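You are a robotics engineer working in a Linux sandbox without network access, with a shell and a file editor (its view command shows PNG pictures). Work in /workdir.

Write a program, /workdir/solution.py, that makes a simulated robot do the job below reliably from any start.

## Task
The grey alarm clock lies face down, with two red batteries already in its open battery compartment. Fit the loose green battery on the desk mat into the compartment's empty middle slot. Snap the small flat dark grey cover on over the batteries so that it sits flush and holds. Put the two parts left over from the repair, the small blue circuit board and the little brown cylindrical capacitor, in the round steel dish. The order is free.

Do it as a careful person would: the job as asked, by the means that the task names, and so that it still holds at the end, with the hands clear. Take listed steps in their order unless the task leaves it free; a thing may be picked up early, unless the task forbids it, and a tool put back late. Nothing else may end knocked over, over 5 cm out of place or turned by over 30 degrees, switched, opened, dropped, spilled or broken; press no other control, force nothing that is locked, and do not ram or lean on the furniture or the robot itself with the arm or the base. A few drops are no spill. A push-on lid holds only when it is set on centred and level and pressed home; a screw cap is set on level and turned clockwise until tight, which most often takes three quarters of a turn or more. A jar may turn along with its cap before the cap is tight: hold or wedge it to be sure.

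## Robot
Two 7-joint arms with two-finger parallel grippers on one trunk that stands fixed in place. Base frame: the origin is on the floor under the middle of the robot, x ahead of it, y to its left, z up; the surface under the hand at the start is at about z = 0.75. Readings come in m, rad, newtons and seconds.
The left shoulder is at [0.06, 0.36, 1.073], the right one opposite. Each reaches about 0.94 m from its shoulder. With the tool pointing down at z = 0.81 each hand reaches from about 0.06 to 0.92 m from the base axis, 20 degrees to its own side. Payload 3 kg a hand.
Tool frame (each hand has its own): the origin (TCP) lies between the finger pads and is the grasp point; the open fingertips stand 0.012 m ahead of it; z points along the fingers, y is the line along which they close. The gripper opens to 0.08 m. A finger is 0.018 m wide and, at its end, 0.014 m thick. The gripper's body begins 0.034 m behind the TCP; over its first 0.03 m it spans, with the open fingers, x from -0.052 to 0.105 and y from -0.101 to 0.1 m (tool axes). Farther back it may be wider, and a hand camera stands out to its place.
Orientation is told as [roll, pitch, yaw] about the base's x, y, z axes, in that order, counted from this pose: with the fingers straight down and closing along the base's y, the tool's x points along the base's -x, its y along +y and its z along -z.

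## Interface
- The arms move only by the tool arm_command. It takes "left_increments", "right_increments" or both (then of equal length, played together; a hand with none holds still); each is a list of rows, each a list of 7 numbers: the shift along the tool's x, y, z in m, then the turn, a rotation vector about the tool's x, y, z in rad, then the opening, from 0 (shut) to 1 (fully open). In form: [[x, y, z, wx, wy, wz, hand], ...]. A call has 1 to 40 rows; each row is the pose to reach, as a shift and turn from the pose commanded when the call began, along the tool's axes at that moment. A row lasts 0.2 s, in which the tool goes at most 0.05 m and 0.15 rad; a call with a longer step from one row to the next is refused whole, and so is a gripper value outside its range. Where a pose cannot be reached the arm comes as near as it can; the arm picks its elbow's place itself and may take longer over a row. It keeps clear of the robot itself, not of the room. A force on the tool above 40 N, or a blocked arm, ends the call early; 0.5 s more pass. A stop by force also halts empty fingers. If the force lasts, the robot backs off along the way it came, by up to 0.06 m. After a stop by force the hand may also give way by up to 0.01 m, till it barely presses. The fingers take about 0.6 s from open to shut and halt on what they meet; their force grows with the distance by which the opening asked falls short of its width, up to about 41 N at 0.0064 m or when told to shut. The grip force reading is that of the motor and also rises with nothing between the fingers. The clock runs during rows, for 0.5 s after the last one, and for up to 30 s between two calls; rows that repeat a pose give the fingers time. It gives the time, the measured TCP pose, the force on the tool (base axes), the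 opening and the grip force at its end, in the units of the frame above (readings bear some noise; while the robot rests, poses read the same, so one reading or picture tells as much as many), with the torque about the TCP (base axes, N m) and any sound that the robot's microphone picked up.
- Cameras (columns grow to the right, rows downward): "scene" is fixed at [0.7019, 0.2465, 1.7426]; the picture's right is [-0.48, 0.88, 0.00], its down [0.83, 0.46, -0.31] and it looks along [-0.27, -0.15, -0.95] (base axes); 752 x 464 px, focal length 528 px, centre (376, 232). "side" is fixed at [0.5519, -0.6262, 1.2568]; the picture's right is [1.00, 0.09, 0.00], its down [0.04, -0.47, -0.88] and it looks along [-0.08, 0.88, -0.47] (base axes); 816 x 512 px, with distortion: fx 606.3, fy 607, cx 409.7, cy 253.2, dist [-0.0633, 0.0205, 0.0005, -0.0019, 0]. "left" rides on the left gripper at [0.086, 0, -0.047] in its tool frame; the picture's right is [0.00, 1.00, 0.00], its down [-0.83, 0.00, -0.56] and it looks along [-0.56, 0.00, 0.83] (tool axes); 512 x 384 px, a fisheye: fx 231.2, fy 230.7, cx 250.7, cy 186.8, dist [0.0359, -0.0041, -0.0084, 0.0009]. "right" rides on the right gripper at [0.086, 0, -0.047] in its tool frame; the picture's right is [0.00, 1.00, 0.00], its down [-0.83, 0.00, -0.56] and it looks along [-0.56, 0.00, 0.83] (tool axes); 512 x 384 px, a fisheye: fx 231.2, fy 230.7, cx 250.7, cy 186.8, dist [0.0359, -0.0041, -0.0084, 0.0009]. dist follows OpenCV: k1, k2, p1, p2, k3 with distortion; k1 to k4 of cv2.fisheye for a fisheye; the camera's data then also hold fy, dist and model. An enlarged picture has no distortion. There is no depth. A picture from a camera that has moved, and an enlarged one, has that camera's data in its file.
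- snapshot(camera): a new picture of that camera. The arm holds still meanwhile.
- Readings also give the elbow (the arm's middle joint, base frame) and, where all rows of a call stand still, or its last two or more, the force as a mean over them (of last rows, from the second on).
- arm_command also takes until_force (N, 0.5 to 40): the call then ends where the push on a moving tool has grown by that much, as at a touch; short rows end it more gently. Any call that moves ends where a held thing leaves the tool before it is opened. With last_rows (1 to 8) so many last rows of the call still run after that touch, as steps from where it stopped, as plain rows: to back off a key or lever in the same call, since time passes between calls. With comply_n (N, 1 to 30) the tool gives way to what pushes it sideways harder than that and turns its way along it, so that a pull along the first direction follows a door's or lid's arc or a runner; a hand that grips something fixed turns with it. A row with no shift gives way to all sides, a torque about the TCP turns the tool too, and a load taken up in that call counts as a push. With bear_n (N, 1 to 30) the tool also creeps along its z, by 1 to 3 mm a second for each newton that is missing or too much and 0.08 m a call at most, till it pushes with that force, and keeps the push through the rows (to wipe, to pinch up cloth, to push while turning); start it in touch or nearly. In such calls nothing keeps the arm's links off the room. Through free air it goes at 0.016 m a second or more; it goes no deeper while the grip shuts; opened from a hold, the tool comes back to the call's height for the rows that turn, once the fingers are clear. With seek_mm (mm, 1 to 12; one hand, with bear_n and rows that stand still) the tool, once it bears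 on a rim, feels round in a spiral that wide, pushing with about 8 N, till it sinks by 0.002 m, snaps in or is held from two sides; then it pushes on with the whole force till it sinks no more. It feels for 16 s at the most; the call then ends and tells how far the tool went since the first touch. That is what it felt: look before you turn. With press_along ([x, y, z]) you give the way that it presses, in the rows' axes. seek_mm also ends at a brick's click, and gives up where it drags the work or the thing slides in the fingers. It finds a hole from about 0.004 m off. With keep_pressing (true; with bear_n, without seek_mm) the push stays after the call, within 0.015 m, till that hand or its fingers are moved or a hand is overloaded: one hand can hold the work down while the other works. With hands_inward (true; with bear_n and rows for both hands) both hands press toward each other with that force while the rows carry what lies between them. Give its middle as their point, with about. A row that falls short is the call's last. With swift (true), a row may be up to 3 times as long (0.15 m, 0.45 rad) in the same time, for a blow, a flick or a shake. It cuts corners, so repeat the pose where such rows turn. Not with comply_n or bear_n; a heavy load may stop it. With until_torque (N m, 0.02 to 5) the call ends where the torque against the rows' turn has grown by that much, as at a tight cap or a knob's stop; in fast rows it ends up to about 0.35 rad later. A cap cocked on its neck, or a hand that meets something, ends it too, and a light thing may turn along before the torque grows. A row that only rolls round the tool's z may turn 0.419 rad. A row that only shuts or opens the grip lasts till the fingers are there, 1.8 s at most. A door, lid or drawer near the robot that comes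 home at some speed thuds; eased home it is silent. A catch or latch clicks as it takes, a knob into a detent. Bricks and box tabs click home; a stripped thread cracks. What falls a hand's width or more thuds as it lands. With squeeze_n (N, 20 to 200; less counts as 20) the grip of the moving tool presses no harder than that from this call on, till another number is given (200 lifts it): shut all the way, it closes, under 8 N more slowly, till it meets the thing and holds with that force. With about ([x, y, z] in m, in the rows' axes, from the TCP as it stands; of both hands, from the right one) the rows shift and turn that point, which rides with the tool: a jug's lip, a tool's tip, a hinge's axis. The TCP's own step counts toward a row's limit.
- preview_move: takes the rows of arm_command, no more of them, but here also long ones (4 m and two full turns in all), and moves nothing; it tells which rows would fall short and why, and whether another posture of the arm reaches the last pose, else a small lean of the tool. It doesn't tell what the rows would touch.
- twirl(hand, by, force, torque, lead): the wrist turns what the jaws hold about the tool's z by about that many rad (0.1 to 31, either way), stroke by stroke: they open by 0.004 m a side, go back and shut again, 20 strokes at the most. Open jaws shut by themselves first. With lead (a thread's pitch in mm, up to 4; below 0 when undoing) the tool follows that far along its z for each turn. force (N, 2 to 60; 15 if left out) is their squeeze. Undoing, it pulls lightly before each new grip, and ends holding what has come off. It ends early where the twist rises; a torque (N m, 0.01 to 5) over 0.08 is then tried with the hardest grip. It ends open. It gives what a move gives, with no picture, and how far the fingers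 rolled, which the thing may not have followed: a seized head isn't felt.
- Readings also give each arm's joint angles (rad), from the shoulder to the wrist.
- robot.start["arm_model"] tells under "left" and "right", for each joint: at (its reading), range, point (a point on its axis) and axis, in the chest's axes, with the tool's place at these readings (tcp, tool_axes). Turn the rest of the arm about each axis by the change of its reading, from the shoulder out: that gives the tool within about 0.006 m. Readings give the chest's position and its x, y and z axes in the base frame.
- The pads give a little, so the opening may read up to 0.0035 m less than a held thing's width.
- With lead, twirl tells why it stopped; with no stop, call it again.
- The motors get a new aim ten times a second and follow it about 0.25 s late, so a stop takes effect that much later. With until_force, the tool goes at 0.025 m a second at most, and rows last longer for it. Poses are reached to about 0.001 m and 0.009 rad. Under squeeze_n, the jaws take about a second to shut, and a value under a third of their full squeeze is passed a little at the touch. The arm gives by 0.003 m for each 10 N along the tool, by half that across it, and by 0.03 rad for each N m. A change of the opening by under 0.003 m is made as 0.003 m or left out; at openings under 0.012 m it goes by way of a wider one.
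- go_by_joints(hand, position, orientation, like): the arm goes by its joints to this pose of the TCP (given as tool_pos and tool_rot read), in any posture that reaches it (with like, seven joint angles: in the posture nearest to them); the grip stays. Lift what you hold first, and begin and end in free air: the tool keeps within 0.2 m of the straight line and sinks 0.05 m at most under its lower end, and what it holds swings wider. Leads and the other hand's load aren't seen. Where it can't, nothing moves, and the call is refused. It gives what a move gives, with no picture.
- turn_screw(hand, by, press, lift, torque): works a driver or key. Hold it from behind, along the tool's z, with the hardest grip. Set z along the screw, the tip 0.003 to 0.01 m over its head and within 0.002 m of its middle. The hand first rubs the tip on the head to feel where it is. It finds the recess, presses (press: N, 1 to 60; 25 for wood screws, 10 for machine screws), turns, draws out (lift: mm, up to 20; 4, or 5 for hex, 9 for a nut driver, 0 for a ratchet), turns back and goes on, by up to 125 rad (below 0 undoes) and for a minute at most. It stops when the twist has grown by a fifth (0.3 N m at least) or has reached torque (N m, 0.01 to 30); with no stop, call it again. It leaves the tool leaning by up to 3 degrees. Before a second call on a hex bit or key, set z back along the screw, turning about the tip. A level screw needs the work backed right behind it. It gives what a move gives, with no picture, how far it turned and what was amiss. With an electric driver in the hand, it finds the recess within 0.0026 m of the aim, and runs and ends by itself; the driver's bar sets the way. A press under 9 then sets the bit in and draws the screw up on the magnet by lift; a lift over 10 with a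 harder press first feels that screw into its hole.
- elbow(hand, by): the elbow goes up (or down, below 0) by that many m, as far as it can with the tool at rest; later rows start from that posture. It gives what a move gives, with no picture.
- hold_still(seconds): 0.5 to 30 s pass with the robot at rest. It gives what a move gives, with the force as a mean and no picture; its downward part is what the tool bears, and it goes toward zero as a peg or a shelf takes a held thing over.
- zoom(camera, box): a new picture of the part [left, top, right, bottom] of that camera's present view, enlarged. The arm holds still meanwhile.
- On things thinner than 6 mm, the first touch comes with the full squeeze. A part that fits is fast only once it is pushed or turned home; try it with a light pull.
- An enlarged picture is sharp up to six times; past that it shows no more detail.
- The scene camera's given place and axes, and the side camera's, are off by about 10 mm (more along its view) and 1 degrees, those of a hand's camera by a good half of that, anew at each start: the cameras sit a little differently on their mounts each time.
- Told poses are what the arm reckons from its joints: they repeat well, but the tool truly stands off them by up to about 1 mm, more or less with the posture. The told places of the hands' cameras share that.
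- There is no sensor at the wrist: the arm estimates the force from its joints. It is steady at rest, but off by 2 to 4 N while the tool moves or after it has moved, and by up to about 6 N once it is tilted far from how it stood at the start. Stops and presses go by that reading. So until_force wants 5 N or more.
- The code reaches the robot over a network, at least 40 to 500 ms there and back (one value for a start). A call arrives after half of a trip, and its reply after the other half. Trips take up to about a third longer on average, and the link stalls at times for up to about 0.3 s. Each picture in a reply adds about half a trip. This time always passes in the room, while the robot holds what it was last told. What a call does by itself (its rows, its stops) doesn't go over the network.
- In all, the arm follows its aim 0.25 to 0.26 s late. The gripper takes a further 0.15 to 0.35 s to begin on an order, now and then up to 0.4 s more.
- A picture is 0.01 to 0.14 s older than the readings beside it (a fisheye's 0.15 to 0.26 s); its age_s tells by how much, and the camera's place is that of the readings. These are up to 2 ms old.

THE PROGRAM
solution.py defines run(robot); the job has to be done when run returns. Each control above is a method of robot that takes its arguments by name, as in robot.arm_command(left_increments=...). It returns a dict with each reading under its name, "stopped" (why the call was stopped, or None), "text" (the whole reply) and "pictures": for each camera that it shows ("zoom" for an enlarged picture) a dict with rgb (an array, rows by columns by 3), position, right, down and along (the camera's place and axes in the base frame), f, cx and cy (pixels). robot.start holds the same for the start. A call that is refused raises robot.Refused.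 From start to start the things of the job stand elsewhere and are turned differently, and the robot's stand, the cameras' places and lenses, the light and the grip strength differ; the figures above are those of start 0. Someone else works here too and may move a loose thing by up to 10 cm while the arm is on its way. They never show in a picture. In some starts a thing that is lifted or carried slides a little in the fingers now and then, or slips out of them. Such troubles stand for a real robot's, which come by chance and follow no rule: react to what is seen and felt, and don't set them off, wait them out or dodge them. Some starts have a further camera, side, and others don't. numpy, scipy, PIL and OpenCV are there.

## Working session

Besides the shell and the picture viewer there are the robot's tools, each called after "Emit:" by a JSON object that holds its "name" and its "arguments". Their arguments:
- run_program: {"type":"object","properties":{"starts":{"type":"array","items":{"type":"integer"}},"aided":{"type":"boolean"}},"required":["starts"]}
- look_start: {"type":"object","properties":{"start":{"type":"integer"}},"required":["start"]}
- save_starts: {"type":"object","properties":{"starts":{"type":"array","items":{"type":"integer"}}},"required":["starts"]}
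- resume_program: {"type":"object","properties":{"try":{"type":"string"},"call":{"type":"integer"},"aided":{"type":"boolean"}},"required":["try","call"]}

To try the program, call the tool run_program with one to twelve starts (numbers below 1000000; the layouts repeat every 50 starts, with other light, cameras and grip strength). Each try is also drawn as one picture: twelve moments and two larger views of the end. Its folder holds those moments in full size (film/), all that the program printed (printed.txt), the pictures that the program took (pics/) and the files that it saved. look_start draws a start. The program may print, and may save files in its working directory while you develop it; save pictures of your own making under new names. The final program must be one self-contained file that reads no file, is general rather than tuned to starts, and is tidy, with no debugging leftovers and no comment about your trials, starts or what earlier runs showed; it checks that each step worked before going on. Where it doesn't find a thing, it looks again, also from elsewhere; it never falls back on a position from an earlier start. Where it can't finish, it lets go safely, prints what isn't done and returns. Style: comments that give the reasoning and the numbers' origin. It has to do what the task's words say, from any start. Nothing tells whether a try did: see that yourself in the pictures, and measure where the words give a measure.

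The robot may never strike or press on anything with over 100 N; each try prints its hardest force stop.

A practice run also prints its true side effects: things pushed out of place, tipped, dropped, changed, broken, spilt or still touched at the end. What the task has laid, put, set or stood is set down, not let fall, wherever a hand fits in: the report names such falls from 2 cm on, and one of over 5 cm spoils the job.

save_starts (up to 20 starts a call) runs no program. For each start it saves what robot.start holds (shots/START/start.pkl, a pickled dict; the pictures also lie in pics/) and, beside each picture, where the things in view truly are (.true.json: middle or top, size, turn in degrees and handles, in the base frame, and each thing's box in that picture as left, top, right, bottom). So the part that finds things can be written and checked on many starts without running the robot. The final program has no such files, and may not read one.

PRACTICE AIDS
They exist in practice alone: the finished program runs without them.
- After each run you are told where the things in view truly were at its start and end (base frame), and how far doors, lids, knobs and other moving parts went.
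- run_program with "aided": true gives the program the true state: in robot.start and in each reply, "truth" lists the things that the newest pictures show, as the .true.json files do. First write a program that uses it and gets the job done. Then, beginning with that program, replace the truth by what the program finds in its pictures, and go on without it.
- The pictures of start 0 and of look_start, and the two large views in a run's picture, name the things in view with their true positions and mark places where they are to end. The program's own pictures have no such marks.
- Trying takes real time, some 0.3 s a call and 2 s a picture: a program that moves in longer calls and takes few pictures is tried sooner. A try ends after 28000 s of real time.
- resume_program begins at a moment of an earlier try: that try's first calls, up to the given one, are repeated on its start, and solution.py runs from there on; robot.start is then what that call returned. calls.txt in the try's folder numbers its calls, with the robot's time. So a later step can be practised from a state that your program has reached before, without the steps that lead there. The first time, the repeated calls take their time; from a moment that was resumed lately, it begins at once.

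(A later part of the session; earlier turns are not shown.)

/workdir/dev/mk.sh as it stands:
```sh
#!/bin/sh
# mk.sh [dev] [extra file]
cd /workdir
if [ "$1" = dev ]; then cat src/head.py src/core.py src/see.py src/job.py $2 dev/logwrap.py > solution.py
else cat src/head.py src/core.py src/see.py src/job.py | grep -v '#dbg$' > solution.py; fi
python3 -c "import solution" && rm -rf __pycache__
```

Emit:
{"name": "run_program", "arguments": {"starts": [2018,2038,2023], "aided": true}}

```text
start 2018: the program ran to its end; ended at 229 s after 151 calls; force stops 0; side effects: none; picture: runs/057_start2018/film.png
truly, at the start (base frame, m): small battery middle [0.577, -0.012, 0.758], turned 39.0 degrees; centre clock battery slot top [0.653, 0.225, 0.779], turned -95.0 degrees; alarm clock middle [0.655, 0.246, 0.772], turned -95.0 degrees; salvaged circuit board middle [0.608, -0.13, 0.757], turned 110.0 degrees; steel parts dish middle [0.73, -0.1, 0.774], turned -90.0 degrees; capacitor middle [0.647, 0.0, 0.759], turned -11.0 degrees; plastic jug middle [0.684, -0.363, 0.818], turned -10.0 degrees; menu mouse button middle [0.635, 0.044, 0.775], slid to -0.0 (shut 0.0, open 0.001); test lead plug middle [0.536, 0.29, 0.787], turned -5.0 degrees; range dial middle [0.531, 0.325, 0.783], turned to 135.0 degrees (shut 0.0, open 270.0); test lead plug middle [0.535, 0.277, 0.787], turned -5.0 degrees; keypad enter key middle [0.718, 0.037, 0.782], slid to -0.0 (shut 0.0, open 0.004); scroll wheel middle [0.631, 0.06, 0.777], turned to -0.0 degrees (shut 0.0, open 360.0); keypad period key middle [0.709, 0.056, 0.782], slid to -0.0 (shut 0.0, open 0.004); computer mouse middle [0.597, 0.061, 0.773], turned -91.0 degrees; keypad plus key middle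 [0.756, 0.036, 0.782], slid to -0.0 (shut 0.0, open 0.004)
truly, at the end (base frame, m): small battery middle [0.577, -0.012, 0.758], turned 39.0 degrees; centre clock battery slot top [0.653, 0.225, 0.779], turned -95.0 degrees; alarm clock middle [0.655, 0.246, 0.772], turned -95.0 degrees; salvaged circuit board middle [0.719, -0.082, 0.771], turned 79.0 degrees; steel parts dish middle [0.701, -0.076, 0.774], turned -107.0 degrees; capacitor middle [0.695, -0.034, 0.773], turned -82.0 degrees; range dial middle [0.531, 0.325, 0.783], turned to 135.0 degrees (shut 0.0, open 270.0); fine brush middle [0.586, 0.505, 0.756], turned -22.0 degrees; multimeter middle [0.531, 0.329, 0.766], turned -5.0 degrees; test lead plug middle [0.536, 0.29, 0.787], turned -5.0 degrees; test lead plug middle [0.535, 0.277, 0.787], turned -5.0 degrees; phone middle [0.573, 0.65, 0.758], turned -70.0 degrees; phone charger middle [0.547, 0.74, 0.818], turned -90.0 degrees; battery cover middle [0.65, 0.42, 0.755], turned -90.0 degrees; test probe middle [0.607, 0.321, 0.759], turned -88.0 degrees; test lead middle [0.475, 0.399, 0.694]
truly, parts that move: menu mouse button slides from 0 (shut) to 1 (open) mm: -0 at the start, -0 to -0 on the way, -0 at the end; range dial turns from 0 (shut) to 270 (open) degrees: 135 at the start, 135 to 135 on the way, 135 at the end; keypad enter key slides from 0 (shut) to 4 (open) mm: -0 at the start, -0 to -0 on the way, -0 at the end; scroll wheel turns from 0 (shut) to 360 (open) degrees: -0 at the start, -0 to -0 on the way, -0 at the end; keypad period key slides from 0 (shut) to 4 (open) mm: -0 at the start, -0 to -0 on the way, -0 at the end; keypad plus key slides from 0 (shut) to 4 (open) mm: -0 at the start, -0 to -0 on the way, -0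 at the end; keypad minus key slides from 0 (shut) to 4 (open) mm: -0 at the start, -0 to -0 on the way, -0 at the end; keypad three key slides from 0 (shut) to 4 (open) mm: -0 at the start, -0 to -0 on the way, -0 at the end

start 2038: the program ran to its end; ended at 403 s after 208 calls; force stops 0; side effects: parts dish was pushed out of place; picture: runs/057_start2038/film.png
truly, at the start (base frame, m): small battery middle [0.48, -0.039, 0.758], turned 155.0 degrees; centre clock battery slot top [0.653, 0.275, 0.779], turned -95.0 degrees; alarm clock middle [0.655, 0.296, 0.772], turned -95.0 degrees; salvaged circuit board middle [0.551, -0.141, 0.757], turned -152.0 degrees; steel parts dish middle [0.681, -0.048, 0.774], turned -177.0 degrees; capacitor middle [0.567, -0.009, 0.759], turned 110.0 degrees; range dial middle [0.531, 0.375, 0.783], turned to 135.0 degrees (shut 0.0, open 270.0); test lead plug middle [0.536, 0.34, 0.787], turned -5.0 degrees; test lead plug middle [0.535, 0.326, 0.787], turned -5.0 degrees; multimeter middle [0.531, 0.379, 0.766], turned -5.0 degrees; test probe middle [0.607, 0.371, 0.759], turned -88.0 degrees; ribbon cable middle [0.617, 0.296, 0.777], its own corners [[0.614, 0.304, 0.762], [0.614, 0.287, 0.762], [0.627, 0.287, 0.788], [0.628, 0.304, 0.788]], 53% lying open; small battery middle [0.641, 0.277, 0.785], turned -92.0 degrees; battery cover middle [0.65, 0.47, 0.755], turned -90.0 degrees; clock circuit board middle [0.599, 0.289, 0.757], turned -90.0 degrees; small battery middle [0.664, 0.274, 0.785], turned -92.0 degrees
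truly, at the end (base frame, m): small battery middle [0.48, -0.039, 0.758], turned 155.0 degrees; centre clock battery slot top [0.653, 0.275, 0.779], turned -95.0 degrees; alarm clock middle [0.655, 0.296, 0.772], turned -95.0 degrees; salvaged circuit board middle [0.64, -0.081, 0.771], turned 71.0 degrees; steel parts dish middle [0.618, -0.067, 0.774], turned 158.0 degrees; capacitor middle [0.584, -0.058, 0.773], turned -77.0 degrees; range dial middle [0.531, 0.375, 0.783], turned to 135.0 degrees (shut 0.0, open 270.0); test lead plug middle [0.536, 0.34, 0.787], turned -5.0 degrees; multimeter middle [0.531, 0.379, 0.766], turned -5.0 degrees; test lead plug middle [0.535, 0.326, 0.787], turned -5.0 degrees; fine brush middle [0.586, 0.555, 0.756], turned -22.0 degrees; test probe middle [0.607, 0.371, 0.759], turned -88.0 degrees; battery cover middle [0.65, 0.47, 0.755], turned -90.0 degrees; test lead middle [0.475, 0.449, 0.694]; ribbon cable middle [0.617, 0.296, 0.777], its own corners [[0.614, 0.304, 0.762], [0.614, 0.287, 0.762], [0.627, 0.287, 0.788], [0.628, 0.304, 0.788]], 53% lying open; clock circuit board middle [0.599, 0.289, 0.757], turned -90.0 degrees
truly, parts that move: range dial turns from 0 (shut) to 270 (open) degrees: 135 at the start, 135 to 135 on the way, 135 at the end; monitor power button slides from 0 (shut) to 2 (open) mm: -0 at the start, -0 to -0 on the way, -0 at the end; keypad enter key slides from 0 (shut) to 4 (open) mm: -0 at the start, -0 to -0 on the way, -0 at the end; keypad plus key slides from 0 (shut) to 4 (open) mm: -0 at the start, -0 to -0 on the way, -0 at the end; menu mouse button slides from 0 (shut) to 1 (open) mm: -0 at the start, -0 to -0 on the way, -0 at the end; scroll wheel turns from 0 (shut) to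 360 (open) degrees: -0 at the start, -0 to -0 on the way, -0 at the end; main mouse button slides from 0 (shut) to 1 (open) mm: -0 at the start, -0 to -0 on the way, -0 at the end; back thumb button slides from 0 (shut) to 1 (open) mm: -0 at the start, -0 to -0 on the way, -0 at the end

start 2023: the program ran to its end; ended at 339 s after 190 calls; force stops 0; side effects: parts dish was pushed out of place; picture: runs/057_start2023/film.png
truly, at the start (base frame, m): small battery middle [0.483, 0.006, 0.758], turned -90.0 degrees; centre clock battery slot top [0.653, 0.275, 0.779], turned -95.0 degrees; alarm clock middle [0.655, 0.296, 0.772], turned -95.0 degrees; salvaged circuit board middle [0.603, -0.07, 0.757], turned 127.0 degrees; steel parts dish middle [0.73, -0.05, 0.774], turned -90.0 degrees; capacitor middle [0.601, 0.006, 0.759], turned 80.0 degrees; test lead plug middle [0.536, 0.34, 0.787], turned -5.0 degrees; test lead plug middle [0.535, 0.327, 0.787], turned -5.0 degrees; range dial middle [0.531, 0.375, 0.783], turned to 135.0 degrees (shut 0.0, open 270.0); multimeter middle [0.531, 0.379, 0.766], turned -5.0 degrees; ribbon cable middle [0.617, 0.296, 0.777], its own corners [[0.614, 0.304, 0.762], [0.614, 0.287, 0.762], [0.627, 0.288, 0.788], [0.628, 0.305, 0.788]], 53% lying open; test probe middle [0.607, 0.371, 0.759], turned -88.0 degrees; small battery middle [0.641, 0.277, 0.785], turned -92.0 degrees; clock circuit board middle [0.599, 0.29, 0.757], turned -90.0 degrees; small battery middle [0.664, 0.275, 0.785], turned -92.0 degrees; space key middle [0.717, 0.375, 0.782], slid to -0.0 (shut 0.0, open 0.004)
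truly, at the end (base frame, m): small battery middle [0.483, 0.006, 0.758], turned -90.0 degrees; centre clock battery slot top [0.653, 0.275, 0.779], turned -95.0 degrees; alarm clock middle [0.655, 0.296, 0.772], turned -95.0 degrees; salvaged circuit board middle [0.702, -0.03, 0.771], turned 91.0 degrees; steel parts dish middle [0.679, -0.027, 0.774], turned -99.0 degrees; capacitor middle [0.65, -0.026, 0.773], turned -77.0 degrees; range dial middle [0.531, 0.375, 0.783], turned to 135.0 degrees (shut 0.0, open 270.0); test lead plug middle [0.536, 0.34, 0.787], turned -5.0 degrees; multimeter middle [0.531, 0.379, 0.766], turned -5.0 degrees; test lead plug middle [0.535, 0.327, 0.787], turned -5.0 degrees; fine brush middle [0.586, 0.555, 0.756], turned -22.0 degrees; test probe middle [0.607, 0.371, 0.759], turned -88.0 degrees; battery cover middle [0.65, 0.47, 0.755], turned -90.0 degrees; test lead middle [0.475, 0.449, 0.694]; ribbon cable middle [0.617, 0.296, 0.777], its own corners [[0.614, 0.304, 0.762], [0.614, 0.287, 0.762], [0.627, 0.288, 0.788], [0.628, 0.305, 0.788]], 53% lying open; clock circuit board middle [0.599, 0.29, 0.757], turned -90.0 degrees
truly, parts that move: range dial turns from 0 (shut) to 270 (open) degrees: 135 at the start, 135 to 135 on the way, 135 at the end; space key slides from 0 (shut) to 4 (open) mm: -0 at the start, -0 to -0 on the way, -0 at the end; monitor power button slides from 0 (shut) to 2 (open) mm: -0 at the start, -0 to -0 on the way, -0 at the end; keypad enter key slides from 0 (shut) to 4 (open) mm: -0 at the start, -0 to -0 on the way, -0 at the end; keypad plus key slides from 0 (shut) to 4 (open) mm: -0 at the start, -0 to -0 on the way, -0 at the end; menu mouse button slides from 0 (shut) to 1 (open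) mm: -0 at the start, -0 to -0 on the way, -0 at the end; scroll wheel turns from 0 (shut) to 360 (open) degrees: -0 at the start, -0 to -0 on the way, -0 at the end; keypad period key slides from 0 (shut) to 4 (open) mm: -0 at the start, -0 to -0 on the way, -0 at the end
```

```bash
cd /workdir && for d in runs/057_*; do echo == $d; grep -a "SETBACK\|Not done\|JUMP\|ODD\| now \|Trace\|Error" $d/log.txt | cut -c1-170; done
```

```text
== runs/057_start2018
[56] SETBACK hook [ 0.73  -0.1    0.795] 0.05670771298160318
    [60] t96.8 JUMP pcb [0.732, -0.087, 0.775] 92.0 5 [0.769, 0.781] from [0.745, -0.097, 0.771] slide_dish<_run_code<_run_module_as_main
    [60] t96.8 JUMP dish [0.715, -0.088, 0.777] -94.0 5 [0.748, 0.807] from [0.73, -0.1, 0.774] slide_dish<_run_code<_run_module_as_main
    [61] t98.2 now pcb [0.732, -0.089, 0.771] 91.0 0 [0.767, 0.775] from [0.732, -0.087, 0.775] slide_dish<_run_code<_run_module_as_main
    [61] t98.2 now dish [0.715, -0.089, 0.774] -95.0 0 [0.753, 0.795] from [0.715, -0.088, 0.777] slide_dish<_run_code<_run_module_as_main
[66] SETBACK hook [ 0.716 -0.088  0.795] 0.0387722996958421
    [70] t114.0 JUMP pcb [0.719, -0.079, 0.775] 86.0 4 [0.769, 0.78] from [0.732, -0.089, 0.771] slide_dish<_run_code<_run_module_as_main
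    [70] t114.0 JUMP dish [0.701, -0.076, 0.777] -100.0 4 [0.749, 0.805] from [0.715, -0.089, 0.774] slide_dish<_run_code<_run_module_as_main
    [71] t115.4 now pcb [0.72, -0.08, 0.771] 86.0 0 [0.767, 0.775] from [0.719, -0.079, 0.775] slide_dish<_run_code<_run_module_as_main
    [71] t115.4 now dish [0.702, -0.077, 0.774] -100.0 0 [0.753, 0.795] from [0.701, -0.076, 0.777] slide_dish<_run_code<_run_module_as_main
[76] SETBACK hook [ 0.702 -0.075  0.795] 0.02019934865406217
    [80] t131.1 JUMP pcb [0.709, -0.069, 0.772] 84.0 1 [0.768, 0.776] from [0.72, -0.08, 0.771] slide_dish<_run_code<_run_module_as_main
    [80] t131.1 JUMP dish [0.69, -0.063, 0.775] -102.0 1 [0.752, 0.798] from [0.702, -0.077, 0.774] slide_dish<_run_code<_run_module_as_main
[86] SETBACK hook [ 0.689 -0.062  0.795] 0.0023971221742164067
[86] SETBACK hook done 0.0023971221742164067
    [96] t153.9 JUMP pcb [0.719, -0.082, 0.771] 80.0 1 [0.767, 0.775] from [0.709, -0.069, 0.772] slide_dish<put_in_dish<attempt
    [96] t153.9 JUMP dish [0.701, -0.076, 0.775] -107.0 1 [0.752, 0.797] from [0.69, -0.063, 0.775] slide_dish<put_in_dish<attempt
[97] SETBACK Set the dish was in the way
[146] Not done None
[150] Not done None
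== runs/057_start2023
[56] SETBACK hook [ 0.73  -0.05   0.795] 0.07580688738868438
    [60] t111.0 JUMP pcb [0.73, -0.039, 0.775] 99.0 5 [0.77, 0.781] from [0.747, -0.047, 0.771] slide_dish<_run_code<_run_module_as_main
    [60] t111.0 JUMP dish [0.71, -0.041, 0.777] -91.0 5 [0.748, 0.806] from [0.73, -0.05, 0.774] slide_dish<_run_code<_run_module_as_main
    [61] t112.4 now pcb [0.73, -0.041, 0.771] 98.0 0 [0.767, 0.775] from [0.73, -0.039, 0.775] slide_dish<_run_code<_run_module_as_main
    [61] t112.4 now dish [0.711, -0.043, 0.774] -92.0 0 [0.753, 0.795] from [0.71, -0.041, 0.777] slide_dish<_run_code<_run_module_as_main
[66] SETBACK hook [ 0.711 -0.045  0.795] 0.05664405509784198
    [70] t128.9 JUMP pcb [0.714, -0.035, 0.774] 95.0 3 [0.769, 0.779] from [0.73, -0.041, 0.771] slide_dish<_run_code<_run_module_as_main
    [70] t128.9 JUMP dish [0.692, -0.035, 0.776] -95.0 3 [0.75, 0.802] from [0.711, -0.043, 0.774] slide_dish<_run_code<_run_module_as_main
    [71] t130.3 now pcb [0.714, -0.036, 0.771] 95.0 0 [0.767, 0.775] from [0.714, -0.035, 0.774] slide_dish<_run_code<_run_module_as_main
[76] SETBACK hook [ 0.694 -0.035  0.795] 0.03693530957414788
    [80] t147.1 JUMP pcb [0.698, -0.028, 0.776] 95.0 5 [0.77, 0.782] from [0.714, -0.036, 0.771] slide_dish<_run_code<_run_module_as_main
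    [80] t147.1 JUMP dish [0.675, -0.026, 0.778] -95.0 5 [0.748, 0.808] from [0.692, -0.035, 0.776] slide_dish<_run_code<_run_module_as_main
    [81] t148.6 now pcb [0.699, -0.029, 0.771] 94.0 0 [0.767, 0.775] from [0.698, -0.028, 0.776] slide_dish<_run_code<_run_module_as_main
    [81] t148.6 now dish [0.676, -0.028, 0.774] -96.0 0 [0.753, 0.795] from [0.675, -0.026, 0.778] slide_dish<_run_code<_run_module_as_main
[86] SETBACK hook [ 0.678 -0.028  0.795] 0.019534477619384108
    [90] t165.1 JUMP pcb [0.684, -0.022, 0.772] 94.0 1 [0.768, 0.776] from [0.699, -0.029, 0.771] slide_dish<_run_code<_run_module_as_main
    [90] t165.1 JUMP dish [0.66, -0.019, 0.775] -96.0 1 [0.752, 0.797] from [0.676, -0.028, 0.774] slide_dish<_run_code<_run_module_as_main
[96] SETBACK hook [ 0.66  -0.019  0.795] -0.0005665990302993057
[96] SETBACK hook done -0.0005665990302993057
    [130] t231.1 JUMP pcb [0.702, -0.03, 0.771] 92.0 1 [0.767, 0.775] from [0.684, -0.022, 0.772] slide_dish<put_in_dish<attempt
    [130] t231.1 JUMP dish [0.679, -0.028, 0.775] -98.0 1 [0.752, 0.798] from [0.66, -0.019, 0.775] slide_dish<put_in_dish<attempt
[131] SETBACK Set the dish was in the way
    [148] t262.4 JUMP cap [0.581, 0.039, 0.759] 78.0 0 [0.753, 0.765] from [0.601, 0.006, 0.759] bear<drag<make_room<pick<put_in_dish
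    [149] t263.9 now cap [0.578, 0.044, 0.759] 78.0 1 [0.753, 0.765] from [0.581, 0.039, 0.759] bear<drag<make_room<pick<put_in_dish
[151] SETBACK Set the fingers find no room round the capacitor
[185] Not done None
[189] Not done None
== runs/057_start2038
    [6] t9.1 JUMP dish [0.685, -0.108, 0.774] -177.0 0 [0.753, 0.795] from [0.681, -0.048, 0.774] look<calibration_views<prepare<attempt
[61] SETBACK hook [ 0.685 -0.107  0.795] 0.09660964119023877
    [65] t123.9 JUMP pcb [0.687, -0.097, 0.775] 94.0 4 [0.769, 0.78] from [0.702, -0.107, 0.771] slide_dish<_run_code<_run_module_as_main
    [65] t123.9 JUMP dish [0.667, -0.096, 0.777] -179.0 4 [0.749, 0.805] from [0.685, -0.108, 0.774] slide_dish<_run_code<_run_module_as_main
    [66] t125.6 now pcb [0.688, -0.098, 0.771] 94.0 0 [0.767, 0.775] from [0.687, -0.097, 0.775] slide_dish<_run_code<_run_module_as_main
    [66] t125.6 now dish [0.668, -0.097, 0.774] -179.0 0 [0.753, 0.795] from [0.667, -0.096, 0.777] slide_dish<_run_code<_run_module_as_main
[71] SETBACK hook [ 0.668 -0.097  0.795] 0.07728108606662326
    [75] t146.4 JUMP pcb [0.671, -0.09, 0.773] 90.0 3 [0.768, 0.778] from [0.688, -0.098, 0.771] slide_dish<_run_code<_run_module_as_main
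    [75] t146.4 JUMP dish [0.65, -0.086, 0.776] 176.0 3 [0.75, 0.801] from [0.668, -0.097, 0.774] slide_dish<_run_code<_run_module_as_main
[81] SETBACK hook [ 0.65  -0.086  0.795] 0.056662581223408476
    [85] t169.2 JUMP pcb [0.656, -0.083, 0.776] 85.0 5 [0.77, 0.782] from [0.671, -0.09, 0.773] slide_dish<_run_code<_run_module_as_main
    [85] t169.2 JUMP dish [0.633, -0.076, 0.777] 171.0 5 [0.748, 0.806] from [0.65, -0.086, 0.776] slide_dish<_run_code<_run_module_as_main
    [86] t170.8 now pcb [0.657, -0.084, 0.771] 85.0 0 [0.767, 0.775] from [0.656, -0.083, 0.776] slide_dish<_run_code<_run_module_as_main
    [86] t170.8 now dish [0.635, -0.077, 0.774] 171.0 0 [0.753, 0.795] from [0.633, -0.076, 0.777] slide_dish<_run_code<_run_module_as_main
[91] SETBACK hook [ 0.634 -0.077  0.795] 0.03906482787906204
    [95] t192.3 JUMP pcb [0.642, -0.077, 0.774] 80.0 3 [0.769, 0.779] from [0.657, -0.084, 0.771] slide_dish<_run_code<_run_module_as_main
    [95] t192.3 JUMP dish [0.618, -0.066, 0.776] 167.0 3 [0.75, 0.803] from [0.635, -0.077, 0.774] slide_dish<_run_code<_run_module_as_main
    [96] t194.0 now pcb [0.642, -0.077, 0.771] 80.0 0 [0.767, 0.775] from [0.642, -0.077, 0.774] slide_dish<_run_code<_run_module_as_main
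[101] SETBACK hook [ 0.618 -0.067  0.795] 0.021004451129754326
    [105] t215.4 JUMP pcb [0.628, -0.069, 0.772] 76.0 1 [0.767, 0.776] from [0.642, -0.077, 0.771] slide_dish<_run_code<_run_module_as_main
    [105] t215.4 JUMP dish [0.604, -0.056, 0.774] 163.0 1 [0.752, 0.797] from [0.618, -0.066, 0.776] slide_dish<_run_code<_run_module_as_main
    [105] t215.4 now cap [0.563, -0.005, 0.759] 109.0 0 [0.753, 0.765] from [0.567, -0.009, 0.759] slide_dish<_run_code<_run_module_as_main
[111] SETBACK hook [ 0.603 -0.055  0.795] 0.002321356008008965
[111] SETBACK hook done 0.002321356008008965
    [152] t301.3 JUMP pcb [0.637, -0.079, 0.771] 74.0 1 [0.767, 0.775] from [0.628, -0.069, 0.772] slide_dish<put_in_dish<attempt
    [152] t301.3 JUMP dish [0.615, -0.066, 0.774] 160.0 1 [0.752, 0.797] from [0.604, -0.056, 0.774] slide_dish<put_in_dish<attempt
[153] SETBACK Set the dish was in the way
[172] SETBACK Set the capacitor is no longer where it was
    [191] t362.1 now pcb [0.64, -0.081, 0.771] 71.0 0 [0.767, 0.775] from [0.637, -0.079, 0.771] rise<pick<put_in_dish<attempt
    [191] t362.1 now dish [0.618, -0.067, 0.774] 158.0 0 [0.753, 0.795] from [0.615, -0.066, 0.774] rise<pick<put_in_dish<attempt
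[203] Not done None
[207] Not done None
```

```bash
cd /workdir && dev/mk.sh && awk 'length>120' solution.py | wc -l && python3 -m pyflakes solution.py 2>&1 | head -5; python3 -c "import solution" && rm -rf __pycache__; grep -c "dbg\|truth\|open(" solution.py; cp solution.py tmp/sol_058.py; md5sum solution.py; diff tmp/sol_052.py solution.py | grep -c '^[<>]'
```

```text
0
python3.13: No module named pyflakes
0
5e9cfd61f1d129f04cb5862c89098d7b  solution.py
37
```

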